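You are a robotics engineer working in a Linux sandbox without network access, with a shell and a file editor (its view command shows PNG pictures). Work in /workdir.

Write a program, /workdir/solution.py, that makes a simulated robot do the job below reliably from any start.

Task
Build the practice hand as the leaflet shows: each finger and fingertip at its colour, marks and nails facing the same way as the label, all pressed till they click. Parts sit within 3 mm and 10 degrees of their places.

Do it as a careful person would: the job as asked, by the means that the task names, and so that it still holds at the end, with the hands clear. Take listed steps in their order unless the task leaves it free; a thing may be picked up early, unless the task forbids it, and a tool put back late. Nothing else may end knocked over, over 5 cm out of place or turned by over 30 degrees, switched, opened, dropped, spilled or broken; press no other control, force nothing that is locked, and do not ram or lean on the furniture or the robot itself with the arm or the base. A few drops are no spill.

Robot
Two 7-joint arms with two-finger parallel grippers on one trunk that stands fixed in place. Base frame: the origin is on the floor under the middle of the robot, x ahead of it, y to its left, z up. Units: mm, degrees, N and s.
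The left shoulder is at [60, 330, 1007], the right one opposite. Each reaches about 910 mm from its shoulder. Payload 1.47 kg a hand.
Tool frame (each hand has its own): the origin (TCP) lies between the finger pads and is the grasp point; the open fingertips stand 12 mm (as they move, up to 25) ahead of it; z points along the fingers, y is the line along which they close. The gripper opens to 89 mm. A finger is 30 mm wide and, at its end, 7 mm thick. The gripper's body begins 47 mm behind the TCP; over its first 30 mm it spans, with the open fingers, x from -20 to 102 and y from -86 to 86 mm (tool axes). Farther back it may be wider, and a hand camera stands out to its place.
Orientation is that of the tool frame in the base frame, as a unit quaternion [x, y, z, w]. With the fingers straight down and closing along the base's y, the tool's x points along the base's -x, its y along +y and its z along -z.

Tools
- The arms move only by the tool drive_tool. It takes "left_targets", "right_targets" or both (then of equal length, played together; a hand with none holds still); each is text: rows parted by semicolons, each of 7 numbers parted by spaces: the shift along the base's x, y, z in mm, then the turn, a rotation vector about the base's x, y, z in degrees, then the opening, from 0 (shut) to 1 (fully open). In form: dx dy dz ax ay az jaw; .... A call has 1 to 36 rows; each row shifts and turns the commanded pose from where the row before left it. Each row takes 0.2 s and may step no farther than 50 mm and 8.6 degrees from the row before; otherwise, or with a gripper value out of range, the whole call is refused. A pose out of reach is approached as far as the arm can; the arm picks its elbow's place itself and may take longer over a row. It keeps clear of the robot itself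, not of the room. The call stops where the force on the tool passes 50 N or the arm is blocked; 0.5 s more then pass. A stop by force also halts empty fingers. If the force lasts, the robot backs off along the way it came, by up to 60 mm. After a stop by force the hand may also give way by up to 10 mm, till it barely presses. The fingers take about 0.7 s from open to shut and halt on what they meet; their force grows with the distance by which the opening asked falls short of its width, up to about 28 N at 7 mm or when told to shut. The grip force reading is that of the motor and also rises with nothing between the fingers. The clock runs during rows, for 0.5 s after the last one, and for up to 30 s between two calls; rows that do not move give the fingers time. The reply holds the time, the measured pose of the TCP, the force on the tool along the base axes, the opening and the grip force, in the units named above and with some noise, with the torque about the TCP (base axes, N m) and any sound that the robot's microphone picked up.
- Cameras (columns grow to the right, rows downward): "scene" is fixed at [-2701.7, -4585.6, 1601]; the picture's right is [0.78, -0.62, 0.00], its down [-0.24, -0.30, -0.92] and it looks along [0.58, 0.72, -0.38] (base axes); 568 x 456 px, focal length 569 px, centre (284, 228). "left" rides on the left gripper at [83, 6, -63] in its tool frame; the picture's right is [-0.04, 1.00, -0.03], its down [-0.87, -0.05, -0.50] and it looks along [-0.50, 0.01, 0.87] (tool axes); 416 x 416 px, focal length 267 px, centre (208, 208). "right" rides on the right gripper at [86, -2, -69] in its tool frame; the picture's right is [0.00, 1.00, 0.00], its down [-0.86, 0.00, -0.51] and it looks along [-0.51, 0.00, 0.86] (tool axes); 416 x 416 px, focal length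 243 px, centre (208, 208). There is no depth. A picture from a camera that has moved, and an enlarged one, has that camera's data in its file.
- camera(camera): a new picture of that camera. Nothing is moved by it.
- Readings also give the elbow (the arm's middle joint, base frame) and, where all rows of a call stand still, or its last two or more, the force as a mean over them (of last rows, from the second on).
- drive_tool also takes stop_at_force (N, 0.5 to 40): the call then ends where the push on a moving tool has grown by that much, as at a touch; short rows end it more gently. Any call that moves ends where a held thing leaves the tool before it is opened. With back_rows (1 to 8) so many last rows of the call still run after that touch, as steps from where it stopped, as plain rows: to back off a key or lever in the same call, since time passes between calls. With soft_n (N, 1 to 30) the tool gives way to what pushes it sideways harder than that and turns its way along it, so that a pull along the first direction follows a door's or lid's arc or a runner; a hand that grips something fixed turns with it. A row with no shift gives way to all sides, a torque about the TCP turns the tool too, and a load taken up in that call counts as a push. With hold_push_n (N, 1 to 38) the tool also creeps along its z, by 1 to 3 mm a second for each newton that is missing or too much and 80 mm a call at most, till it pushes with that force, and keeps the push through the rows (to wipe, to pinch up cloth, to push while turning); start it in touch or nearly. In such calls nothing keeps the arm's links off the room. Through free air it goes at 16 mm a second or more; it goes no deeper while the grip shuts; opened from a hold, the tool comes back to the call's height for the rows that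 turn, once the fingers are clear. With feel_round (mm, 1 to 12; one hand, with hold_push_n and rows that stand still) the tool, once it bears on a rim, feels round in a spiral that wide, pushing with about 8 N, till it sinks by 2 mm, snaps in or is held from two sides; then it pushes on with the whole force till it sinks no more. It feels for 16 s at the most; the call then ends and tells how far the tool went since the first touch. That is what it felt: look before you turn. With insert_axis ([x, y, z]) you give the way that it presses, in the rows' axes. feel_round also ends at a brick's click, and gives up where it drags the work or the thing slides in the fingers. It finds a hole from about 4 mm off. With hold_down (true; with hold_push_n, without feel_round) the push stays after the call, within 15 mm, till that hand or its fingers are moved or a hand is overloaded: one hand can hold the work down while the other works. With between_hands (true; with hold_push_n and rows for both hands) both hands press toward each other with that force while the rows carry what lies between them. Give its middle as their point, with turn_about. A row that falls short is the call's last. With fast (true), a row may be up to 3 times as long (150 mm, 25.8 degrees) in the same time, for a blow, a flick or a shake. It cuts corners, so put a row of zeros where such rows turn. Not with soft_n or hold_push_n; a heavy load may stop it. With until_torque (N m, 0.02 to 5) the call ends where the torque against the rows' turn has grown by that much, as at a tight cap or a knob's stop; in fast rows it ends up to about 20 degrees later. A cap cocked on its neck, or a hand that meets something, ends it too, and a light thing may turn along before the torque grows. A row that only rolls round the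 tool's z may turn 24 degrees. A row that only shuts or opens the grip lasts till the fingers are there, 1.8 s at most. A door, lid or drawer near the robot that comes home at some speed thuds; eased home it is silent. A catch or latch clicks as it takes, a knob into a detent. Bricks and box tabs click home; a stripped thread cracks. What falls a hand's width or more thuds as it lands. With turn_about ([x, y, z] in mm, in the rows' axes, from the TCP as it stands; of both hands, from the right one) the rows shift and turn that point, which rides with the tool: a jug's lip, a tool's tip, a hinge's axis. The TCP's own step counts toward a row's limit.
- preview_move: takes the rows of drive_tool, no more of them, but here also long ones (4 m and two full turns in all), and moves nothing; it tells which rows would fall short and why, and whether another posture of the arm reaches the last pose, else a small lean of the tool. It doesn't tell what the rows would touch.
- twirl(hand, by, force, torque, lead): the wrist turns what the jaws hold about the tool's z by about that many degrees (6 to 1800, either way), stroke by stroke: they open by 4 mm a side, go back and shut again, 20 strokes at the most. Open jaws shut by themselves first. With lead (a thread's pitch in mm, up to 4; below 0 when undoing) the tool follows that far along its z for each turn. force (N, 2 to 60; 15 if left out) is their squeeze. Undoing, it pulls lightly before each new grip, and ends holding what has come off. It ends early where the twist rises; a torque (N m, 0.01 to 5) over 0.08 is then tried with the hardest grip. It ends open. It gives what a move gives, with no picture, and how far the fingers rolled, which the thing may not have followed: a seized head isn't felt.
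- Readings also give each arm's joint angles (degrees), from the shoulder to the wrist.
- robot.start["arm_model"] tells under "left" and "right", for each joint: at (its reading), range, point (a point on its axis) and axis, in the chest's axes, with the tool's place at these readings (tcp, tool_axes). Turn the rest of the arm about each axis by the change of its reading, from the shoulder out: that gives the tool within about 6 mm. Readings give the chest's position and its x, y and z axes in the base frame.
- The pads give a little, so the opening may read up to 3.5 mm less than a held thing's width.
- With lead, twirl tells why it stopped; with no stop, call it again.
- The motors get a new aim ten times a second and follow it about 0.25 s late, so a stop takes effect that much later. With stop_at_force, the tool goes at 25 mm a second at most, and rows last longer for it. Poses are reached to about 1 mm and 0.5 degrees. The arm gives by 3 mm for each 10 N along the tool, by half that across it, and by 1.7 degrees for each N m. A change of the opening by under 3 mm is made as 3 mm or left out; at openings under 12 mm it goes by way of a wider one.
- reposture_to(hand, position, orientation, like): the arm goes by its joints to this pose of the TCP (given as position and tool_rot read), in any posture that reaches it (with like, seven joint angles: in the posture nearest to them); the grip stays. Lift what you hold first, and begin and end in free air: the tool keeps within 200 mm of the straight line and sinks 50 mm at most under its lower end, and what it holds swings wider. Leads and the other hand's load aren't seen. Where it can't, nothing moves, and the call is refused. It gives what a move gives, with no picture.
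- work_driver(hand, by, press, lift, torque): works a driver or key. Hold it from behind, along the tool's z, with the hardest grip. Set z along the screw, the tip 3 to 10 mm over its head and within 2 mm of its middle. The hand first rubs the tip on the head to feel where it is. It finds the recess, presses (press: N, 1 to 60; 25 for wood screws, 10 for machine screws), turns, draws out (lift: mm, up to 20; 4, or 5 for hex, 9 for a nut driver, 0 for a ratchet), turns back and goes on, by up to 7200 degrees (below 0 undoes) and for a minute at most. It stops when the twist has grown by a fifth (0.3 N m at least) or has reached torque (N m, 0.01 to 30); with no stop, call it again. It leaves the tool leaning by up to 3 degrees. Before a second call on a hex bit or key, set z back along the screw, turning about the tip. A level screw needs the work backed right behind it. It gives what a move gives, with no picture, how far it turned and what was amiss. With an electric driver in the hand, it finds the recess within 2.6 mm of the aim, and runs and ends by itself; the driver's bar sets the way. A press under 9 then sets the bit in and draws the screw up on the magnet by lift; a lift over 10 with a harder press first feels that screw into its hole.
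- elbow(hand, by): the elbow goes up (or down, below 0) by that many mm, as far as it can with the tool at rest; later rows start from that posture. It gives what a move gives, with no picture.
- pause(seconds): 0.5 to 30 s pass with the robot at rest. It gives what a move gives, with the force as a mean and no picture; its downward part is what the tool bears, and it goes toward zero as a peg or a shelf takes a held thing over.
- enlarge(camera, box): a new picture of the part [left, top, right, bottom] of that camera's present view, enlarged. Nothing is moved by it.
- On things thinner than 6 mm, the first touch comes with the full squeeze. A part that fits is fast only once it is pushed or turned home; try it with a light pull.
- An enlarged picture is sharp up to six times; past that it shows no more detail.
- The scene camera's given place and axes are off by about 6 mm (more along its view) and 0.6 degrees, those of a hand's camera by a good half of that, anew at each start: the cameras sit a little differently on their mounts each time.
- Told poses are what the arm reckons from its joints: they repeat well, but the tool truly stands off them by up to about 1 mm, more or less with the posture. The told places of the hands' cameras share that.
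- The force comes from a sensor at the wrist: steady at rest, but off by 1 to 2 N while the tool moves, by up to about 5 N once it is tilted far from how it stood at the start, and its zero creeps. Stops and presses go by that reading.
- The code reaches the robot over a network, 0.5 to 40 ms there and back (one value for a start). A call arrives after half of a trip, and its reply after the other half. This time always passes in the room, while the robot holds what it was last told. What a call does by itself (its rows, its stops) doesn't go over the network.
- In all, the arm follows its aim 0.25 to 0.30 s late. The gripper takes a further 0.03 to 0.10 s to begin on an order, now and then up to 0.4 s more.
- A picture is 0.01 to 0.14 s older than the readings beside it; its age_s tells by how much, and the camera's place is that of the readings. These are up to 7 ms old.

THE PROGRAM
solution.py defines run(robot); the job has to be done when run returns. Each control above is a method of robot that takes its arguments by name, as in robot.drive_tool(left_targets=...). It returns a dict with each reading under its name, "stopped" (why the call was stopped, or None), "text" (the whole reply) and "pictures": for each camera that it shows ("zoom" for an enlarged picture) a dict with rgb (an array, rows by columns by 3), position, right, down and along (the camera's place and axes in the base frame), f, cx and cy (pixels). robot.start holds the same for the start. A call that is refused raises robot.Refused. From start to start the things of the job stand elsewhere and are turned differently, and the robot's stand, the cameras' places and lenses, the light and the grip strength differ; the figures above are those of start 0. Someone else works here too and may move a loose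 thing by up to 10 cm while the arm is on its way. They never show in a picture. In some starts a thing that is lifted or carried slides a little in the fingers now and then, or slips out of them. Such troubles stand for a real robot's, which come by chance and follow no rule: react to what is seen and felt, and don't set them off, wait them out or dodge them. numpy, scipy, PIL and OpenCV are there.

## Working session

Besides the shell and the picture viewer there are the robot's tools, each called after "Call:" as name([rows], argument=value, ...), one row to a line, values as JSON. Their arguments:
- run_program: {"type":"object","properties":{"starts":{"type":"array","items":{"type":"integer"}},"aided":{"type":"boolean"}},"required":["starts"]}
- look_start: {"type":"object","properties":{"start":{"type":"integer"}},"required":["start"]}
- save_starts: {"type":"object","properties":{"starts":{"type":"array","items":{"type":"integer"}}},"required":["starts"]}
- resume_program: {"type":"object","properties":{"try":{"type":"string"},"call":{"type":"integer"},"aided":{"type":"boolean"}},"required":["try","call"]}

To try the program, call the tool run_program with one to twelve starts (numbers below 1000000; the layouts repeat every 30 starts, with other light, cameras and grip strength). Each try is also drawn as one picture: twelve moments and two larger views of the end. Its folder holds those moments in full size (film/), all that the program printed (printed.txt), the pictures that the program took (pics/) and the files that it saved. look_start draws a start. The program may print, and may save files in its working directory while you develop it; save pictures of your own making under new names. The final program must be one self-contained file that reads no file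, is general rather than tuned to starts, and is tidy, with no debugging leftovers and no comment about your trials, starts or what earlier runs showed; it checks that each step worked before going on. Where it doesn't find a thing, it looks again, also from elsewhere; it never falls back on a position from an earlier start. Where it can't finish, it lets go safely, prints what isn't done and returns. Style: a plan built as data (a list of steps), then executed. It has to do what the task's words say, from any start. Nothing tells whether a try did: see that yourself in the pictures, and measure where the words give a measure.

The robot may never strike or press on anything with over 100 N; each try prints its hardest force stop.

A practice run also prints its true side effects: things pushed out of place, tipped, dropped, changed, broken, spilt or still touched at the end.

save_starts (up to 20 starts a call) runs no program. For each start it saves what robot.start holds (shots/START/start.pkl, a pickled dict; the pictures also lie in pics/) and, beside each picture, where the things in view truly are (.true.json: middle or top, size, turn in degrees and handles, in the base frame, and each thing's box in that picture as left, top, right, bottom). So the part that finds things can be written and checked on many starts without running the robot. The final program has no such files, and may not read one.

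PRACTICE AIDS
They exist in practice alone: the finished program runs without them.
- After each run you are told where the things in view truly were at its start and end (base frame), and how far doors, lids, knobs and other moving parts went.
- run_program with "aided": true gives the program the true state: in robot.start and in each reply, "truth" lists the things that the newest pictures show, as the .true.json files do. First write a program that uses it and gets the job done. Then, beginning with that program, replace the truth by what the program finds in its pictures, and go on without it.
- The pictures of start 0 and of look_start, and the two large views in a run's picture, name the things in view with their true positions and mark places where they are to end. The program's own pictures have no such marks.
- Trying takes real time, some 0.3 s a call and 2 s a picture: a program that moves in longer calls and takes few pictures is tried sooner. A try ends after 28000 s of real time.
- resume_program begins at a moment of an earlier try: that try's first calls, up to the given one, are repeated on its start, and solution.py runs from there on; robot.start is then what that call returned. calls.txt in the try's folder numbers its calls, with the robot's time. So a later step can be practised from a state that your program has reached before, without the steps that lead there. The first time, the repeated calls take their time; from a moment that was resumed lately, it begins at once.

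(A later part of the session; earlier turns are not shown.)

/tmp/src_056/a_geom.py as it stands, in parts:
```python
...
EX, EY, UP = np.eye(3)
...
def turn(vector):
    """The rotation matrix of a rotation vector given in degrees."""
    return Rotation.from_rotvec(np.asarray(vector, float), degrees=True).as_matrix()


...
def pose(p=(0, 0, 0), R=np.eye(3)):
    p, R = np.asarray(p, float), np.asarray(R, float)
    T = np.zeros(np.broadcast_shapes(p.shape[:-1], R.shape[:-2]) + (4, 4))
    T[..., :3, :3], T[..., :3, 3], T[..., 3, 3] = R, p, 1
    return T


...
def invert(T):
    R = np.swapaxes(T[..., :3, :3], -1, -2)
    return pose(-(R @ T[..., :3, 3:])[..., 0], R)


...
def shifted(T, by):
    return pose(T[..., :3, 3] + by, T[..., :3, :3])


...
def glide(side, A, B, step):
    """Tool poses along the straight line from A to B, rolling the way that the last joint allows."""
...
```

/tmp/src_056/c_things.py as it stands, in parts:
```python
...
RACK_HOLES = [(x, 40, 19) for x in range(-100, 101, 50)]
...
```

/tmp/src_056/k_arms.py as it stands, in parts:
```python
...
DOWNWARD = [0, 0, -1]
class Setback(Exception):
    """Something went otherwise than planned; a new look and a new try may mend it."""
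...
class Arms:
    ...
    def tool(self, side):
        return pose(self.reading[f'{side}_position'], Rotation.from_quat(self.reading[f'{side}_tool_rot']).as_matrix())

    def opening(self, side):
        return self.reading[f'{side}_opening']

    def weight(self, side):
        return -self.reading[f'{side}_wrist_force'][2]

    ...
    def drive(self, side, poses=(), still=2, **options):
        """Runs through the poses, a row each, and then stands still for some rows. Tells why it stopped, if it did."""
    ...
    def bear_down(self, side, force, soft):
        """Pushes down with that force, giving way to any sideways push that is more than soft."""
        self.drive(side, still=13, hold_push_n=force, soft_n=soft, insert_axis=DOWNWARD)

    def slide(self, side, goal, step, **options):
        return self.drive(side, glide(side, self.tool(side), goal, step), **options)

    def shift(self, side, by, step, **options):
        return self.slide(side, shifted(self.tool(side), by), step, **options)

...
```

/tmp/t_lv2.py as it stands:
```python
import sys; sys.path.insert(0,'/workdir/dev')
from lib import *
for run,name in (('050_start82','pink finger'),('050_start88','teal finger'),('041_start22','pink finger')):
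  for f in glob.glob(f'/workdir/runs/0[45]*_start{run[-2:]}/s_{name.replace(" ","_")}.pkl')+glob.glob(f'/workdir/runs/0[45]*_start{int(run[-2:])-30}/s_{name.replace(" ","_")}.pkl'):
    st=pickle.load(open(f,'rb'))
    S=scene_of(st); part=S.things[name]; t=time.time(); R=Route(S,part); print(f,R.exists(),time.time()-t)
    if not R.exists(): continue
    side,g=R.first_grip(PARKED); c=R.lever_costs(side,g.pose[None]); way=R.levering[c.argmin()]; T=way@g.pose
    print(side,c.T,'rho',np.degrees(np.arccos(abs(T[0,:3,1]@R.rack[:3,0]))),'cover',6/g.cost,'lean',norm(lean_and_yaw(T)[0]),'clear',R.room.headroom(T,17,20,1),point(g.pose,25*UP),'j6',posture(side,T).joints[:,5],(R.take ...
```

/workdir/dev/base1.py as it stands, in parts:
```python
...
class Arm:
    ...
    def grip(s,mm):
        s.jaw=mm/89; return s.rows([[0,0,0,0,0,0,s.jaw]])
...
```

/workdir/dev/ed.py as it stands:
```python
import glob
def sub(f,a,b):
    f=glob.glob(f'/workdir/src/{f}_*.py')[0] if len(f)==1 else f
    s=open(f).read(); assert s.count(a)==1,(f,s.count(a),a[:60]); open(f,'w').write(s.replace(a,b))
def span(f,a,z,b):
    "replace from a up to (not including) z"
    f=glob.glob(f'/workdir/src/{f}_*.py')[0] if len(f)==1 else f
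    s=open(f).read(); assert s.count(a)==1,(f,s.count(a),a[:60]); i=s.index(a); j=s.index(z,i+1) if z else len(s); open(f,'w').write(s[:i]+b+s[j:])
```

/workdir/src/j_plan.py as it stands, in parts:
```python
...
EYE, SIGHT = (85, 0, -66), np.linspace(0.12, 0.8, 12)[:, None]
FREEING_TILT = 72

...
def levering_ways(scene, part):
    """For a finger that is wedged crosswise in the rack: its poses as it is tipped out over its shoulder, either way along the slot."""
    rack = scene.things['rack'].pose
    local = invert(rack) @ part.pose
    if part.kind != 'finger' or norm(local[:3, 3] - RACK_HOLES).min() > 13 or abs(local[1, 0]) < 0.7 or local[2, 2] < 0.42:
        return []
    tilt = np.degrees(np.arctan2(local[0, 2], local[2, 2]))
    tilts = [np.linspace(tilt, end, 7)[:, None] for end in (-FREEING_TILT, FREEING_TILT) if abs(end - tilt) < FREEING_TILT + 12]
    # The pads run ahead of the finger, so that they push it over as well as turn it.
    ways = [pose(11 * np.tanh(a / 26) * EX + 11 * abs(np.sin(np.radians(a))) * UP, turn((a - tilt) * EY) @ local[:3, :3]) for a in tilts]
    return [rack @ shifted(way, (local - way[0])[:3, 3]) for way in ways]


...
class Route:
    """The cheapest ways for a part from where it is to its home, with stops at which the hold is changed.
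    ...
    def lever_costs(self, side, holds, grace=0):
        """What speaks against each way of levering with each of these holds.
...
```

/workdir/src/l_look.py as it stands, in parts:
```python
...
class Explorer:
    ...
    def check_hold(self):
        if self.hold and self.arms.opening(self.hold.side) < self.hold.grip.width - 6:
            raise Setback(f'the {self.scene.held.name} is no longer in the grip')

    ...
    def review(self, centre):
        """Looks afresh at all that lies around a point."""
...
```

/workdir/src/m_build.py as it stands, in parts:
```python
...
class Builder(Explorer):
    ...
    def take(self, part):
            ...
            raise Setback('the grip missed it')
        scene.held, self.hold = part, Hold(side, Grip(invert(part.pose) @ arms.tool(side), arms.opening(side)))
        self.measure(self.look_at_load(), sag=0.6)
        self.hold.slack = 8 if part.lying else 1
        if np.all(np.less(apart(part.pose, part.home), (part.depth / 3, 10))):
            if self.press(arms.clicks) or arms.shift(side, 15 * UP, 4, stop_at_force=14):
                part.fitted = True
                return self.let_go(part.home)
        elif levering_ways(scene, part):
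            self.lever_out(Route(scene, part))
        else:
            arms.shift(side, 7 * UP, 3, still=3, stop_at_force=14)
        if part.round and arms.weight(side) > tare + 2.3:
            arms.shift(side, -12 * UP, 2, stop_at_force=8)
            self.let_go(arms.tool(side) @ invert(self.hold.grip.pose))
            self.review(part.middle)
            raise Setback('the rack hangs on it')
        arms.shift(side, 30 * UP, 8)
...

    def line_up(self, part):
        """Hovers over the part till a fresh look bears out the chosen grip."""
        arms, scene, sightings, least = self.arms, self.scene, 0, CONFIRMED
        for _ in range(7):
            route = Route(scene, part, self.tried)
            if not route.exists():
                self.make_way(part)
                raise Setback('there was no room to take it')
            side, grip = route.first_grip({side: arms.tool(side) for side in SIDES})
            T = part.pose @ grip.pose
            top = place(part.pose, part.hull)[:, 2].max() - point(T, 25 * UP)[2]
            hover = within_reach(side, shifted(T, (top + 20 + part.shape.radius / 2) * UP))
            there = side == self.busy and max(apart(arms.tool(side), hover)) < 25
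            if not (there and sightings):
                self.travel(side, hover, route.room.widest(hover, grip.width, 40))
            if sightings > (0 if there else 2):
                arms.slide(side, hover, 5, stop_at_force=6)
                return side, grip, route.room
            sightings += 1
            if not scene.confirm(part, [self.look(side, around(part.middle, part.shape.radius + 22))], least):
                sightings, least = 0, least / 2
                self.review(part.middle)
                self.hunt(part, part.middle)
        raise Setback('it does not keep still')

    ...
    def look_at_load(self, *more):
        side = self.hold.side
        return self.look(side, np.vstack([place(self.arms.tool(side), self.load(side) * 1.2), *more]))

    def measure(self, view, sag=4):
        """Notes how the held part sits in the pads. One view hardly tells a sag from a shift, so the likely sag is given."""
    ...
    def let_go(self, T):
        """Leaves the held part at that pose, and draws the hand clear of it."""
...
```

```bash
cd /workdir; python3 - <<'EOF'
exec(open('dev/ed.py').read())
sub('j',"FREEING_TILT = 72","FREEING_TILT = 68")
sub('j',"""    ways = [pose(11 * np.tanh(a / 26) * EX + 11 * abs(np.sin(np.radians(a))) * UP, turn((a - tilt) * EY) @ local[:3, :3]) for a in tilts]
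    return [rack @ shifted(way, (local - way[0])[:3, 3]) for way in ways]
""","""    ways = [pose(20 * np.tanh(a / 40) * EX + 11 * abs(np.sin(np.radians(a))) * UP, turn((a - tilt) * EY) @ local[:3, :3])
            for a in tilts]
    ways = [shifted(way, (local - way[0])[:3, 3] * (1, 1, 0) + RACK_HOLES[0] * UP) for way in ways]
    return [rack @ shifted(way, np.maximum(local - way, 0)[:, :3, 3] * UP) for way in ways]
""")
span('m',"        elif levering_ways(scene, part):\n            self.lever_out","    def line_up",'''        elif not (self.lever_out(Route(scene, part), tare) if levering_ways(scene, part) else self.comes_free(7, tare)):
            self.let_go(arms.tool(side) @ invert(self.hold.grip.pose))
            self.review(part.middle)
            raise Setback('it sticks in the rack')
        arms.shift(side, 30 * UP, 8)
        self.check_hold()

    def comes_free(self, lift, tare):
        """Lifts the held part so far. If something heavy hangs on it, puts it back and tells so."""
        arms, side = self.arms, self.hold.side
        arms.shift(side, lift * UP, 3, still=3, stop_at_force=14)
        if self.scene.held.round and arms.weight(side) > tare + 2.4:
            arms.shift(side, -lift * UP, 2, stop_at_force=8)
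            return False
        return True

    def lever_out(self, route, tare):
        """Tips the held finger out of its slot while a push keeps the rack down, and rights it. Tells whether it came out."""
        arms, hold, side = self.arms, self.hold, self.hold.side
        way = route.levering[route.lever_costs(side, hold.grip.pose[None], grace=2).argmin()]

        def tip(way, forces):
            for (A, B), force in zip(pairwise(way), forces):
                arms.slide(side, B @ invert(A) @ arms.tool(side), 1.5, hold_push_n=force, insert_axis=DOWNWARD)
            arms.bear_down(side, 2, soft=2)

        tip(way, np.clip(42 * way[1:, 2, 2], 17, 24))
        if arms.opening(side) > hold.grip.width + 1.5 or not self.comes_free(4, tare):
            tip(way[::-1], [6] * len(way))
            return False
        way[:, :3, 3] = way[-1, :3, 3] + 8 * UP
        arms.drive(side, [T for A, B in pairwise([arms.tool(side), *way[::-1] @ hold.grip.pose]) for T in glide(side, A, B, 5)])
        self.check_hold()
        hold.slack = 8
        self.measure(self.look_at_load())
        return True

''')
EOF
grep -n "PART teal finger" -A24 runs/056_start118/log.txt | cut -c1-150 | tail -19;  grep -n "PART teal finger" -A24 runs/056_start148/log.txt | cut -c1-150 | tail -19; python3 /tmp/t_lv2.py
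```

```text
74-  317 c115  grip right w17 lean 20 twist 144 padend [ 7.7 -4.5 40. ] total 17.6
75-  321 c117   jaw 33 -> 32.8 F [ 0.4  0.  -0.1]
76-  325 c118   feel None {'beyond': 0} off [ 0.1 -0.2  0.1] F [-0.1  0.2  0.3]
77-  328 c120   jaw 0 -> 17.3 F [-0.2  0.1  0.1]
78-  328 c121   inhand v29 0.51 d[-0.1 -0.3  0. ] r[-0.1  0.1  0.3] err[ 0  0 -1]
79-  333 c122   push 23.0  moved [ -0.7 -12.1  -0.7] 12.3deg F [-8.9  5.4 21.5] op 17.6
80-  336 c123   push 23.0  moved [ -1.3 -13.6  -2.2] 12.1deg F [-7.9  7.  22.6] op 18.0
81-  339 c124   push 23.0  moved [ -1.2 -13.9  -3.9] 11.8deg F [-4.8  6.7 20.8] op 18.0
82-  342 c125   push 23.0  moved [ -1.5 -12.8  -5.9] 12.1deg F [-2.7  4.6 20.3] op 18.0
83-  344 c126   push 17.98753072725607  moved [ -1.4 -10.1  -8.7] 11.9deg F [ 0.2  2.7 14.1] op 17.6
84-  347 c127   push 11.096330659271024  moved [ -2.4  -9.2 -16.1] 12.4deg F [ 1.  -0.7  5.4] op 17.3
85-  350 c128   push 2  moved [-1.4  1.3 -0.9] 1.1deg F [ 0.4 -1.   2.4] op 17.3
86-  359 c130  next home [640.2 -29.3 902.3] z[  0   0 100] yaw-39 lean 20 twist 84 cam low
87-  364 c132   see v30 stand 0.66  d[ 0.2  0.3 -0.5] r[-0.  -0.1  0.2] 
88-  367 c134   inhand v31 0.49 d[-1.2  1.5  0.6] r[ 2.5  2.3 -3.8] err[ 1  0 -2]
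89-  367 c134   refine palm d[ 0.2  0.2 -0.5] r[ 0.2 -0.2  0.4]
90-  372 c136   feel 11.0 {'beyond': 2, 'slow': 30} off [ 0.2  0.2 11. ] F [ 0.7 -0.2  0.2]
91-  375 c137   push 10  moved [-0.2 -0.4 -0.4] 0.6deg F [-0.3 -1.1 10.2] op 17.3
92-  375 c138    STOP None stopped in row 2 (right hand): it sank and bears again, or is held from two sides; the commanded pose is now the measured o
73-  325 c115   feel None {'beyond': 0} off [-0.1 -0.   0.1] F [-0.6 -0.3  0.5]
74-  327 c117   jaw 0 -> 17.2 F [-0.7 -0.4  0.5]
75-  327 c118   inhand v29 0.47 d[-0.4  0.1 -0.1] r[ 0.4  0.5 -0.8] err[1 0 0]
76-  332 c119   push 23.0  moved [ -0.7 -12.7  -0.8] 12.3deg F [-10.    5.5  22. ] op 17.5
77-  336 c120   push 23.0  moved [ -1.2 -13.7  -2.4] 11.9deg F [-8.2  6.9 21.8] op 18.2
78-  338 c121   push 23.0  moved [ -1.2 -13.7  -3.8] 11.9deg F [-5.5  6.8 20.4] op 18.2
79-  341 c122   push 23.0  moved [ -1.1 -13.   -6.2] 12.1deg F [-4.2  4.8 20.8] op 18.2
80-  344 c123   push 18.005528569685904  moved [-1.4 -9.7 -8.7] 11.7deg F [-2.4  2.8 14.5] op 17.5
81-  346 c124   push 11.108889030525221  moved [ -2.1  -9.4 -17. ] 13.0deg F [ 0.7 -0.8  6.8] op 17.2
82-  349 c125   push 2  moved [-1.3  0.9 -0.7] 0.9deg F [-0.1 -0.2  3. ] op 17.2
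83-  358 c127  next home [641.1 -28.8 903. ] z[  0   0 100] yaw-35 lean 21 twist 88 cam low
84-  364 c129   see v30 stand 0.58  d[-0.7  0.8 -0.4] r[ 0.  -0.1 -0. ] 
85-  367 c131   inhand v31 0.42 d[-1.1  1.8 -0.2] r[ 3.2  2.5 -3.2] err[ 1  0 -2]
86-  367 c131   refine palm d[ 0.3  0.3 -0.4] r[ 0.2 -0.2  0.4]
87-  372 c133   feel 9.7 {'beyond': 2, 'slow': 30} off [ 0.5 -0.5  9.7] F [-0.1 -0.3  0.6]
88-  376 c134   push 10  moved [-0.1 -0.4 -9.2] 0.3deg F [0.  0.1 9.4] op 17.2
89-  379 c135   push 16  moved [ 0.2  0.4 -0.2] 0.5deg F [-1.6 -0.9 15.8] op 17.2
90-  379 c136    ! ['heard: snap']
91-  382 c136   push 25  moved [ 0.1 -0.8 -1.1] 0.8deg F [-0.3 -0.8 24.3] op 17.2
/workdir/runs/050_start82/s_pink_finger.pkl True 0.7440280914306641
right [[inf  6.]] rho 15.909836386374451 cover 12.615350757639643 lean [ 9.76 12.73 22.   32.57 43.51 54.58 65.73] clear [ 3.6  21.96 19.79 16.76 12.41  7.38 -0.53] [ 7.51 -2.01 23.5 ] j6 [43.07 38.33 38.96 44.23 52.31 61.78 71.79] 13.114835931012635
/workdir/runs/050_start88/s_teal_finger.pkl True 0.9232578277587891
right [[8.37  inf]] rho 50.68074009667347 cover 20.91115743288291 lean [32.13 24.26 19.81 21.07 27.27 35.93 45.66] clear [35.06 34.72 32.61 29.85 22.63 12.59  2.04] [ 7.27  7.27 42.85] j6 [35.68 29.42 28.84 34.4  43.41 53.71 64.26] 19.073908983571513
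/workdir/runs/049_start58/s_teal_finger.pkl True 0.9449741840362549
right [[ inf 9.18]] rho 30.128648023321322 cover 18.615350757639632 lean [10.03 10.51 19.4  29.98 40.95 52.07 63.25] clear [35.21 37.91 42.99 45.25 40.45 33.29 17.01] [-6.73  3.89 37.5 ] j6 [48.69 46.57 48.93 54.78 62.71 71.63 80.88] 16.022350853330735
```

```bash
cd /workdir && ls && wc -l src/*.py && cat dev/mk.sh && cat src/m_build.py
```

```text
dev
log.txt
pics
runs
shots
solution.py
src
start0
trace.txt
   223 src/a_geom.py
    62 src/b_views.py
    92 src/c_shapes.py
   114 src/c_things.py
    79 src/d_render.py
   137 src/e_fit.py
    89 src/f_calib.py
   143 src/g_find.py
   264 src/h_scene.py
    81 src/i_room.py
   308 src/j_plan.py
   114 src/k_arms.py
   206 src/l_look.py
   423 src/m_build.py
  2335 total
#!/bin/bash
cd /workdir; cat src/*.py dev/wrap.py "$@" > solution.py; python3 -m pyflakes solution.py 2>/dev/null | head; python3 -c "import ast;ast.parse(open('/workdir/solution.py').read())"


# ---------------------------------------------------------------- taking, inserting and pressing

TRIES = 36


class Builder(Explorer):
    """Carries out the steps of the job."""

    def __init__(self, robot):
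        super().__init__(robot)
        self.tried, self.dead_ends = [], 0

    def carry_out(self, step, *arguments):
        """Does a step of the plan, anew after each setback."""
        for _ in range(3):
            try:
                return getattr(self, step)(*arguments)
            except Setback as setback:
                print(f'{in_words([step])}: {setback}')
                self.recover()
        raise Lost('there were too many setbacks')

    def fit_part(self, name):
        """Brings a part to its place and presses it home, coming back from setbacks."""
        part, self.tried = self.scene.things[name], []
        for _ in range(TRIES):
            try:
                (self.deliver if self.hold else self.take)(part)
                self.tried.append(self.goal)
            except Setback as setback:
                print(f'{name}: {setback}')
                self.tried.append(self.goal)
                self.recover()
            if part.fitted:
                return
        raise Lost(f'the {name} would not go home')

    def recover(self):
        """Gets the busy hand clear, and finds what has left its grip."""
        if not self.busy:
            return
        side, tool = self.busy, self.arms.tool(self.busy)
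        self.arms.shift(side, 20 * UP, 5, stop_at_force=15)
        self.unwind(Room(self.scene.relief()))
        try:
            self.check_hold()
        except Setback:
            part, self.scene.held, self.hold = self.scene.held, None, None
            self.hunt(part, tool[:3, 3])

    def take(self, part):
        """Grips the part and lifts it. One that sits at its place already is pressed, and if that is silent, tried with a pull."""
        arms, scene = self.arms, self.scene
        if part.pose is None:
            self.hunt(part, part.home[:3, 3])
        if part.kind == 'palm' and not part.upright:
            for thing in part.base, part:
                self.hunt(thing, thing.middle)
        side, grip, room = self.line_up(part)
        T = part.pose @ grip.pose
        arms.set_jaw(side, room.widest(T, grip.width))
        tare = arms.weight(side)
        self.lower_round(side, T, grip, room)
        if not 0.6 * grip.width < arms.set_jaw(side, 0) < grip.width + 6:
            arms.set_jaw(side, room.widest(T, grip.width))
            raise Setback('the grip missed it')
        scene.held, self.hold = part, Hold(side, Grip(invert(part.pose) @ arms.tool(side), arms.opening(side)))
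        self.measure(self.look_at_load(), sag=0.6)
        self.hold.slack = 8 if part.lying else 1
        if np.all(np.less(apart(part.pose, part.home), (part.depth / 3, 10))):
            if self.press(arms.clicks) or arms.shift(side, 15 * UP, 4, stop_at_force=14):
                part.fitted = True
                return self.let_go(part.home)
        elif not (self.lever_out(Route(scene, part), tare) if levering_ways(scene, part) else self.comes_free(7, tare)):
            self.let_go(arms.tool(side) @ invert(self.hold.grip.pose))
            self.review(part.middle)
            raise Setback('it sticks in the rack')
        arms.shift(side, 30 * UP, 8)
        self.check_hold()

    def comes_free(self, lift, tare):
        """Lifts the held part so far. If something heavy hangs on it, puts it back and tells so."""
        arms, side = self.arms, self.hold.side
        arms.shift(side, lift * UP, 3, still=3, stop_at_force=14)
        if self.scene.held.round and arms.weight(side) > tare + 2.4:
            arms.shift(side, -lift * UP, 2, stop_at_force=8)
            return False
        return True

    def lever_out(self, route, tare):
        """Tips the held finger out of its slot while a push keeps the rack down, and rights it. Tells whether it came out."""
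        arms, hold, side = self.arms, self.hold, self.hold.side
        way = route.levering[route.lever_costs(side, hold.grip.pose[None], grace=2).argmin()]

        def tip(way, forces):
            for (A, B), force in zip(pairwise(way), forces):
                arms.slide(side, B @ invert(A) @ arms.tool(side), 1.5, hold_push_n=force, insert_axis=DOWNWARD)
            arms.bear_down(side, 2, soft=2)

        tip(way, np.clip(42 * way[1:, 2, 2], 17, 24))
        if arms.opening(side) > hold.grip.width + 1.5 or not self.comes_free(4, tare):
            tip(way[::-1], [6] * len(way))
            return False
        way[:, :3, 3] = way[-1, :3, 3] + 8 * UP
        arms.drive(side, [T for A, B in pairwise([arms.tool(side), *way[::-1] @ hold.grip.pose]) for T in glide(side, A, B, 5)])
        self.check_hold()
        hold.slack = 8
        self.measure(self.look_at_load())
        return True

    def line_up(self, part):
        """Hovers over the part till a fresh look bears out the chosen grip."""
        arms, scene, sightings, least = self.arms, self.scene, 0, CONFIRMED
        for _ in range(7):
            route = Route(scene, part, self.tried)
            if not route.exists():
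                self.make_way(part)
                raise Setback('there was no room to take it')
            side, grip = route.first_grip({side: arms.tool(side) for side in SIDES})
            T = part.pose @ grip.pose
            top = place(part.pose, part.hull)[:, 2].max() - point(T, 25 * UP)[2]
            hover = within_reach(side, shifted(T, (top + 20 + part.shape.radius / 2) * UP))
            there = side == self.busy and max(apart(arms.tool(side), hover)) < 25
            if not (there and sightings):
                self.travel(side, hover, route.room.widest(hover, grip.width, 40))
            if sightings > (0 if there else 2):
                arms.slide(side, hover, 5, stop_at_force=6)
                return side, grip, route.room
            sightings += 1
            if not scene.confirm(part, [self.look(side, around(part.middle, part.shape.radius + 22))], least):
                sightings, least = 0, least / 2
                self.review(part.middle)
                self.hunt(part, part.middle)
        raise Setback('it does not keep still')

    def lower_round(self, side, T, grip, room):
        """Lowers the open pads round a part. Where they are to end just over the ground, they feel for it."""
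        arms = self.arms
        gap = room.headroom(T, grip.width, grip.width + 5) + (finger_reach(arms.jaw[side]) - finger_reach(grip.width)) * T[2, 2]
        touch = self.feel_down(side, T, beyond=gap + 2.5 if gap < 4 else 0)
        if touch is not None and touch + gap > 4:
            arms.shift(side, 20 * UP, 5)
            self.review(T[:3, 3])
            self.goal = T
            raise Setback('the pads met something on their way down')
        arms.slide(side, T if touch is None else shifted(T, (touch + gap) * UP), 2, still=1)

    def feel_down(self, side, T, beyond, slow=6):
        """Lowers the tool to that pose and so far beyond. Tells how high over the pose it touched, if it did."""
        arms, start = self.arms, self.arms.commanded(side)
        heights = np.minimum([30, slow, -beyond], start[2, 3] - T[2, 3])
        stops = [start, *shifted(T, heights[:, None] * UP)]
        way = [P for A, B, step in zip(stops, stops[1:], (5, 5, 1.5)) for P in glide(side, A, B, step)]
        if arms.drive(side, way, stop_at_force=3.5):
            return arms.tool(side)[2, 3] - T[2, 3]

    def look_at_load(self, *more):
        side = self.hold.side
        return self.look(side, np.vstack([place(self.arms.tool(side), self.load(side) * 1.2), *more]))

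    def measure(self, view, sag=4):
        """Notes how the held part sits in the pads. One view hardly tells a sag from a shift, so the likely sag is given."""
        scene, hold, expected = self.scene, self.hold, view.load[0].pose
        pivot = point(expected, point(hold.grip.pose, 12 * UP) * UP)
        swung = pose(pivot, turn(np.r_[-130:-20:10, 30:140:10][:, None] * view.tool[:3, 1])) @ shifted(expected, -pivot)
        covers, askew = scene.covers(scene.held, [view]), 8 if scene.held.round else 1.5
        T, score = scene.settle(scene.held, expected, [view], covers, (sag, hold.slack, 1, 8, askew, 4),
                                axes(view.tool[:3, 1], UP), trust=0.025, rivals=swung)
        if score > (0.12 if max(apart(T, expected)) < 12 else 0.25) + min(agreement(scene.held, expected, [view], covers), 0):
            hold.grip, view.load[0].pose = replace(hold.grip, pose=invert(T) @ view.tool), T

    def deliver(self, part):
        """Takes the held part to its next stop."""
        scene, clicks = self.scene, self.arms.clicks
        kind, stop = Route(scene, part, self.tried).next_stop(self.hold.side, self.hold.grip)
        if kind is None:
            return self.lay_aside()
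        if kind in ('start', 'spot'):
            return self.set_down(stop)
        base = part.base if kind == 'home' else scene.things[kind]
        seat = invert(base.pose) @ stop
        self.insert(base, seat, force=10 if kind == 'home' else 6)
        if kind != 'home':
            self.let_go(base.pose @ seat)
            return scene.confirm(part, self.look_around(part.middle, part.shape.radius + 30, 2))
        clicked = self.press(clicks)
        self.let_go(part.home)
        part.fitted = clicked
        if not clicked:
            raise Setback('it did not click')

    def set_down(self, stop):
        """Lays the held part down at that pose."""
        side, planned = self.hold.side, self.hold.grip.pose
        self.travel(side, shifted(stop @ planned, 30 * UP))
        self.measure(self.look_at_load())
        if max(apart(planned, self.hold.grip.pose)) > 8:
            raise Setback('it has shifted in the grip')
        for _ in range(2):
            touch = self.feel_down(side, stop @ self.hold.grip.pose, beyond=8, slow=10) or 0
            self.check_hold()
            if touch < 4:
                break
        if touch > 12:
            self.scene.note_litter(stop[:3, 3])
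            raise Setback('its place is taken')
        self.let_go(stop)

    def lay_aside(self):
        """Lets the held part down onto a free spot, however it sits in the pads."""
        scene, side, room = self.scene, self.hold.side, Room(self.scene.relief())
        spots = np.array(free_spots(scene, room, 30) or [np.append(scene.held.middle[:2], scene.table)])
        heights = max(finger_reach(0), self.load(side)[:, 2].max()) * UP
        tools = spun(range(0, 360, 30), spots[:, None] + heights).reshape(-1, 4, 4) @ pose(R=TOOL_DOWN)
        clear = np.min([room.headroom(tools, 0, self.hold.grip.width + 16, 3) + 6, room.arm_headroom(side, tools),
                        posture(side, shifted(tools, 60 * UP)).ease()], 0)
        roll = abs(twist(side, tools) - twist(side, self.arms.tool(side)))
        T = tools[np.argmin(100 * np.maximum(-clear, 0) + np.arange(len(tools)) + roll / 3)]
        self.travel(side, shifted(T, 60 * UP))
        if (self.feel_down(side, T, beyond=25, slow=30) or 0) > 30:
            scene.note_litter(T[:3, 3])
            raise Setback('its place is taken')
        self.let_go(self.arms.tool(side) @ invert(self.hold.grip.pose))

    def insert(self, base, seat, force):
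        """Puts the held part into a seat on the base, with no more than that force."""
        arms, scene, hold, part = self.arms, self.scene, self.hold, self.scene.held
        side, clicks = hold.side, arms.clicks
        # Held by its wrist, the palm fills most of the camera's view.
        blind = part.kind == 'palm' and not part.upright

        def tool_at(height, spin=0):
            return shifted(base.pose @ seat @ spun(spin) @ hold.grip.pose, height * UP)

        def look_at_base():
            views, whole = [self.look(side, around(point(base.pose, seat[:3, 3]), 110))], scene.whole(base)
            glimpsed = blind and agreement(whole, whole.pose, views, scene.covers(whole, views)) > FAINT
            return views[0], scene.confirm(whole, views, CONFIRMED - 0.05) or glimpsed

        planned = tool_at(0)
        self.travel(side, tool_at(part.depth + (60 if part.round else 20)))
        afar, seen = look_at_base()
        if blind and (not seen or max(apart(planned, tool_at(0))) > 6):
            self.set_down(part.pose)
            raise Setback(f'the {base.name} is not where it was')
        if not seen and not self.look_for(scene.whole(base), base.middle):
            self.lay_aside()
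            self.hunt(scene.whole(base), base.middle)
        if not self.hold or max(apart(planned, tool_at(0))) > 8:
            raise Setback(f'the {base.name} has moved')
        self.travel(side, tool_at(part.depth + 14))
        near = self.look_at_load(around(point(base.pose, seat[:3, 3]), 30 if part.round else 65))
        self.measure(near)
        if not blind:
            scene.refine(base, [near, afar])
        if max(apart(planned, tool_at(0))) > 10:
            raise Setback('it has shifted in the grip')
        spin = (0, 0, 5, -5)[hold.misses % 4]
        arms.slide(side, tool_at(part.depth + 5, spin), 3, stop_at_force=6)
        self.feel_down(side, tool_at(0, spin), beyond=2, slow=30)
        inside = np.clip(arms.tool(side)[2, 3] - (3 if part.round else 9),
                         tool_at(min(0.72 * part.depth, 10))[2, 3], tool_at(part.depth)[2, 3])
        if arms.tool(side)[2, 3] < tool_at(0.55 * part.depth)[2, 3] or self.ease_in(inside, force):
            return
        arms.drive(side, hold_push_n=force, feel_round=4, insert_axis=DOWNWARD)
        sunk = self.ease_in(inside, force)
        look_at_base()
        if arms.clicks == clicks and (not sunk or norm((arms.tool(side) - tool_at(0))[:2, 3]) > 5 + hold.slack / 2):
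            hold.misses += 1
            arms.shift(side, part.depth * UP, 3)
            raise Setback('it would not go in')

    def ease_in(self, height, force):
        """Pushes down and gives way sideways. Tells whether the tool gets below that height."""
        self.check_hold()
        self.arms.bear_down(self.hold.side, force, soft=1)
        self.check_hold()
        return self.arms.tool(self.hold.side)[2, 3] < height

    def press(self, clicks):
        """Presses harder and harder till the part clicks, or slides in the pads. Tells whether it has clicked."""
        arms, side = self.arms, self.hold.side
        lowest = (self.scene.held.home @ self.hold.grip.pose)[2, 3] - 4
        for force in (16, 25, 32, 38):
            self.check_hold()
            if arms.clicks == clicks and arms.tool(side)[2, 3] > lowest:
                arms.bear_down(side, force, soft=2)
        return arms.clicks > clicks

    def let_go(self, T):
        """Leaves the held part at that pose, and draws the hand clear of it."""
        arms, scene, part, side = self.arms, self.scene, self.scene.held, self.hold.side
        tool = arms.tool(side)
        arms.set_jaw(side, Room(scene.relief()).widest(tool, self.hold.grip.width))
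        part.pose, scene.held, self.hold = T, None, None
        top = place(T, part.hull)[:, 2].max() - point(tool, 25 * UP)[2]
        arms.shift(side, (top + 15) * UP if part.round else -50 * tool[:3, 2], 10, still=1)

    def push(self, stroke):
        """Pushes a thing along the table, and looks how far it went."""
        arms, scene, side, thing, before = self.arms, self.scene, stroke.side, stroke.thing, stroke.thing.middle
        self.travel(side, shifted(stroke.start, 35 * UP), opening=0)
        touch = self.feel_down(side, stroke.start, beyond=0)
        if touch is None or touch < 3:
            # The arm gives under the load, so a second go makes up for what the first fell short.
            for _ in range(2):
                if arms.slide(side, shifted(stroke.end, (0 if touch is None else touch + 1) * UP), 2.5, stop_at_force=22):
                    break
            scene.put(thing, shifted(thing.pose, stroke.by + (arms.tool(side) - stroke.end)[:3, 3] * [1, 1, 0]))
            arms.shift(side, -18 * unit(stroke.by), 4, stop_at_force=10)
        arms.shift(side, 30 * UP, 5, stop_at_force=10)
        self.hunt(scene.whole(thing), thing.middle)
        thing.pushed_by += thing.middle - before

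    def make_way(self, part):
        """Where no grip takes the part home: looks afresh, then pushes the stand or something else to a better place."""
        scene = self.scene

        def helps(stroke):
            poses = {thing: thing.pose for thing in scene.known()}
            scene.put(stroke.thing, shifted(stroke.thing.pose, stroke.by))
            exists = Route(scene, part).exists()
            for thing, T in poses.items():
                thing.pose = T
            return exists

        self.review(part.middle)
        self.hunt(part, part.middle)
        route = Route(scene, part)
        if route.exists() or np.isinf(route.put[1]).all() and self.draw_stand_near(spare_reach(scene) + 15):
            return
        strokes = sorted(islice(push_strokes(scene, loosening_pushes(scene, part)), 30), key=lambda stroke: max(stroke.rise, 10.5))
        if strokes:
            return self.push(next(filter(helps, strokes), strokes[0]))
        self.dead_ends += 1
        if self.dead_ends > 3:
            raise Lost(f'the {part.name} can be neither gripped nor pushed free')

    def shift_stand(self, fault):
        """Pushes the stand as long as that lessens the fault, which is given as a function of shifts. Tells how often it did."""
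        stand = self.scene.things['stand']
        for count in range(5):
            shifts = np.vstack([np.zeros(3), free_shifts(self.scene, stand, 44)])
            faults = fault(shifts)
            pushes = [(stand, shifts[k]) for k in np.argsort(faults + norm(shifts) / 4) if faults[k] < faults[0] - 7]
            if not (stroke := next(push_strokes(self.scene, pushes), None)):
                break
            self.push(stroke)
        return count

    def draw_stand_near(self, least_spare=5):
        """Pushes the stand toward the robot: a little for ease, and further only to have that much reach to spare."""
        scene, stand = self.scene, self.scene.things['stand']

        def fault(shifts):
            spare, too_far = spare_reach(scene, shifts), norm(stand.pushed_by + shifts) - FARTHEST_PUSH
            inland = scene.inland[cells(stand.middle + shifts)] - FOOT_RADIUS
            return np.maximum([15 - spare, 6 * (least_spare - spare), 2 * too_far, 2 * (20 - inland)], 0).sum(0)

        return self.shift_stand(fault)

    def put_stand_back(self):
        stand = self.scene.things['stand']
        if norm(stand.pushed_by) > FARTHEST_PUSH + 7:
            self.shift_stand(lambda shifts: 1.5 * np.maximum(norm(stand.pushed_by + shifts) - FARTHEST_PUSH, 0))

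    def inspect(self):
        """Looks at the finished hand from three sides."""
        scene = self.scene
        hand = scene.whole(scene.things['stand'])
        views = self.look_around(hand.middle, 130, 3, tilt=45)
        scene.confirm(hand, views)
        for part in scene.members(hand)[1:]:
            T, score = scene.settle(part, part.home, views, scene.covers(part, views), trust=0.05)
            distance, angle = apart(T, part.home)
            # A finger's ends hardly show between palm and tip, so its tip tells where it sits.
            if score < FAINT or angle > 60 or distance > 4 and part.kind != 'finger':
                print(f'The {part.name} clicked, but it does not look right in its place.')

    def withdraw(self):
        """Puts down what is still held, and takes the hands clear."""
        for _ in range(3):
            with suppress(Setback, Lost):
                if self.hold:
                    self.lay_aside()
        if self.busy:
            with suppress(Setback, Lost):
                self.travel(self.busy, PARKED[self.busy])


# ---------------------------------------------------------------- the job

ORDER = ('teal', 'yellow', 'red', 'pink', 'purple')
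PLAN = [
    ('survey',),
    ('find_parts',),
    ('draw_stand_near',),
    ('fit_part', 'palm'),
    *(('fit_part', f'{colour} finger') for colour in ORDER),
    *(('fit_part', f'{colour} tip') for colour in ORDER),
    ('put_stand_back',),
    ('inspect',),
]


def in_words(step):
    return ' '.join(step).replace('_', ' ')


def run(robot):
    """Works through the plan. Whatever ends it, the hands let go and get clear."""
    builder = Builder(robot)
    for number, step in enumerate(PLAN):
        try:
            builder.carry_out(*step)
        except Exception as trouble:
            print(f'Stopped: {trouble}. Not done:', ', '.join(map(in_words, PLAN[number:])))
            break
    else:
        print('All steps are done.')
    builder.withdraw()
```

```bash
cd /workdir && dev/mk.sh && wc -l solution.py && cat dev/wrap.py && cat dev/res.py && cat dev/lg.sh
```

```text
2420 solution.py


# ================= DEV WRAPPER
import pickle, time, traceback, os, resource
_print=print; _seen=set()
def print(*a,**k):
    if 'file' in k or str(a) not in _seen: _print(*a,**k)
    if 'file' not in k: _seen.add(str(a))
np.set_printoptions(precision=1,suppress=True,linewidth=200)
Arms.force=lambda s,side: np.array(s.reading[side+'_wrist_force'])
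_L=open('log.txt','w'); _TR=open('trace.txt','w'); _B=[None]; _N=[0,0]
def log(*a): print('%5.0f c%d'%(_B[0].arms.reading['t'],_N[1]),*a,file=_L,flush=True)
def _p(T): return 'None' if T is None else '%s z%s yaw%.0f'%(T[:3,3],(T[:3,2]*100).round().astype(int),bearing(T[:3,0]))
def _d(A,B): D=invert(A)@B; return 'd%s r%s'%(D[:3,3],rotvec(D[:3,:3]))
def _wrap(cls,name,after=None,before=None):
    f=getattr(cls,name)
    def g(self,*a,**k):
        b=before(self,*a,**k) if before else None
        r=f(self,*a,**k)
        if after: after(self,r,b,*a,**k)
        return r
    g.__name__=name; setattr(cls,name,g)
class _Count:
    def __init__(s,r): s.r=r; s.start=r.start; s.Refused=r.Refused
    def __getattr__(s,n):
        def g(**k):
            try: r=getattr(s.r,n)(**k)
            except s.Refused as e: log('   REFUSED',n,str(e)[:200],np.round(k.get('like',0))); raise
            _N[1]+=1
            h=[l for l in r['text'].splitlines() if 'heard' in l or 'reach' in l]
            if h: log('   !',str(h)[:200])
            if n in('drive_tool','reposture_to'):
                sd='left' if 'left_targets' in k or k.get('hand')=='left' else 'right'
                print(_N[1],n[:5],sd,r[sd+'_position'],np.round(r[sd+'_joint angles']).astype(int),r[sd+'_wrist_force'],r[sd+'_opening'],file=_TR,flush=True)
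            if n=='reposture_to' and _N[1]>8: log('   REPOSTURE',np.round(k['like']).astype(int),'got',np.round(r[sd+'_joint angles']).astype(int),r[sd+'_position'],r['stopped'] or '')
            if n=='enlarge': _T.clear(); _T.update({t['name']:t for t in (r.get('truth') or []) if isinstance(t,dict) and 'name' in t})
            if n=='drive_tool' and r['stopped'] and k.get('stop_at_force')!=3.5: log('   STOP',k.get('stop_at_force'),r['stopped'][:150])
            return r
        return g
_T={}
_TN={'rack':'pink parts board','stand':'practice hand stand','palm':'plastic palm','red finger':'plastic thumb','yellow finger':'plastic index finger','teal finger':'plastic long finger','purple finger':'plastic ring finger','pink finger':'plastic little finger',**{c+' tip':c+' fingertip' for c in COLOURS}}
def _err(th,T):
    t=_T.get(_TN.get(th.name))
    try: return '' if t is None or T is None or th.kind=='stand' else 'err%s'%(point(T,th.shape.middle)-t['centre']).round().astype(int)
    except Exception: return ''
def _init(self,r,b,robot): _B[0]=self; self.arms.robot=_Count(robot)
_wrap(Explorer,'__init__',_init)
def _state():
    B=_B[0]; S=B.scene
    return dict(table=S.table,things={n:(t.pose,t.fitted) for n,t in S.things.items()},held=S.held and S.held.name,hold=B.hold and (B.hold.side,B.hold.grip.pose,B.hold.grip.width),
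        clutter=S.clutter.astype(np.int16),litter=cv2.imencode('.png',np.maximum(S.litter,S.brushes).astype(np.uint8))[1],inland=(S.inland[0,0],S.inland[100,0],S.inland[0,100]),white=B.white,correction=B.arms.correction,mount=B.arms.mount,busy=B.busy,call=_N[1],jaw=B.arms.jaw,
        lens={s:(v.f,v.centre) for s,v in B.arms.lens.items()})
def _pic(self,v,b,*a):
    _N[0]+=1; v.n=_N[0]
    d=dict(side=v.side,tool=v.tool,opening=v.opening,pic=dict(rgb=v.rgb,f=v.f,cx=v.centre[0]+.5,cy=v.centre[1]+.5,position=v.told[:3,3],along=v.told[:3,2],right=v.told[:3,0]))
    d['truth']=dict(_T)
    if _B[0].scene: d['state']=_state()
    pickle.dump(d,open('v%03d.pkl'%v.n,'wb'))
_wrap(Arms,'picture',_pic)
_wrap(Scene,'accept',lambda s,r,b,th,T,q,l: log('  see v%d'%_N[0],th.name,'%.2f'%q,'' if r else 'REJECTED',_d(b,T) if b is not None and T is not None else _p(T),_err(th,T)),lambda s,th,T,q,l: th.pose)
_wrap(Scene,'settle',lambda s,r,b,th,T,*a,**k: th is s.held and log('  inhand v%d %.2f'%(_N[0],r[1]),_d(T,r[0]),_err(th,r[0])))
_wrap(Scene,'refine',lambda s,r,b,base,v: log('  refine',base.name,_d(b,base.pose)),lambda s,base,v: base.pose)
def _lean(T): return 'lean %.0f'%norm(lean_and_yaw(T)[0])
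_wrap(Route,'first_grip',lambda s,r,b,*a: log(' grip',r[0],'w%.0f'%r[1].width,_lean(s.stops[0]@r[1].pose),'twist %.0f'%twist(r[0],s.stops[0]@r[1].pose),'padend',point(r[1].pose,25*UP),'total %.1f'%(s.take[0]+s.onward).min()))
_wrap(Route,'next_stop',lambda s,r,b,side,g,*a: log(' next',r[0],_p(r[1]),_lean(r[1]@g.pose),'twist %.0f'%twist(side,r[1]@g.pose),'cam','low' if (r[1]@g.pose)[2,0]<0 else 'high'))
_wrap(Builder,'feel_down',lambda s,r,b,side,T,**k: log('  feel',None if r is None else round(r,1),k,'off',(s.arms.tool(side)-T)[:3,3],'F',s.arms.force(side)))
_wrap(Arms,'set_jaw',lambda s,r,b,side,o: log('  jaw %.0f -> %.1f'%(o,r),'F',s.force(side)))
_wrap(Arms,'drive',lambda s,r,b,side,*a,**k: ('hold_push_n' in k or r and 'stop_at_force' not in k) and log('  push',k.get('hold_push_n'),r or '','moved',(s.tool(side)-b)[:3,3],'%.1fdeg'%apart(b,s.tool(side))[1],'F',s.force(side),'op',s.opening(side)),lambda s,side,*a,**k: s.tool(side))
_wrap(Explorer,'unwinding',lambda s,r,b,*a: r[1]<=0 and log('   UNWIND spare %.0f'%r[1],s.arms.tool(s.busy)[:3,3]))
_wrap(Explorer,'hunt',None,lambda s,th,c: log(' HUNT',th.name,c))
_wrap(Builder,'fit_part',lambda s,r,b,n: log('DONE',n),lambda s,n: (log('PART',n),pickle.dump(_state(),open('s_%s.pkl'%n.replace(' ','_'),'wb'))))
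_wrap(Builder,'push',lambda s,r,b,k: log(' PUSHED',k.thing.name,k.by,k.thing.middle-b),lambda s,k: k.thing.middle)
_wrap(Setback,'__init__',lambda s,r,b,m: log('SETBACK',m))
_co=Builder.carry_out
def _co2(s,*a):
    try: return _co(s,*a)
    except Lost: raise
    except Exception: print(traceback.format_exc()[-900:]); raise
Builder.carry_out=_co2
_run=run
def run(robot):
    t=time.time()
    try: _run(robot)
    except Exception: print(traceback.format_exc()[-900:])
    print('real %.0fs cpu %.0fs %.0fMB'%(time.time()-t,time.process_time(),resource.getrusage(0).ru_maxrss/1e3))
def restore(robot,f):
    st=pickle.load(open(f,'rb')); st=st.get('state',st)
    B=Builder.__new__(Builder); A=B.arms=Arms.__new__(Arms); _B[0]=B; _N[1]=st['call']; _N[0]=500
    A.robot,A.reading=_Count(robot),robot.start; A.jaw=dict(st['jaw']); A.mount=st['mount']; A.correction=st['correction']; A.clicks=0; A.pushing=False; B.tried=[]; B.goal=None
    A.lens={s:View(dict(rgb=np.zeros((416,416,3)),f=f,cx=c[0]+.5,cy=c[1]+.5,position=[0,0,0],along=[0,0,1],right=[1,0,0])) for s,(f,c) in st['lens'].items()}
    if 'left_position' not in A.reading: A.reading=A.robot.pause(seconds=.5)
    A.aim={s:A.tool(s) for s in SIDES}; B.stand_drawn_by=np.zeros(3)
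    S=B.scene=Scene(st['table'])
    for n,(T,f) in st['things'].items(): S.things[n].pose,S.things[n].fitted=T,f
    S.held=st['held'] and S.things[st['held']]; S.clutter=st['clutter'].astype(np.float32)
    a,b,c=st['inland']; g=lattice(*map(range,(ZONE[1]-ZONE[0]).astype(int))).reshape(*(ZONE[1]-ZONE[0]).astype(int),2)
    S.inland=(a+g[...,0]*(b-a)/100+g[...,1]*(c-a)/100).astype(np.float32)
    B.hold=st['hold'] and Hold(st['hold'][0],Grip(*st['hold'][1:])); B.white=st['white']; B.busy=st['busy']
    return B
#!/bin/bash
# lg.sh run part
d=$(ls -d /workdir/runs/*$1 | tail -1)
sed -n "/PART $2/,/DONE $2/p" $d/log.txt | grep -v "jaw [1-9]" | sed 's/; the commanded pose.*measured one//; s/stopped in row [0-9]* ([a-z]* hand): //; s/{.beyond[^}]*}//; s/  */ /g; s/\[ /[/g' | awk '{k=$3 $4 $5 $7; if($3=="grip" && k==p) next; if($3=="grip") p=k; if($3=="next") p=""; print}' | cut -d' ' -f2- | cut -c1-170
```

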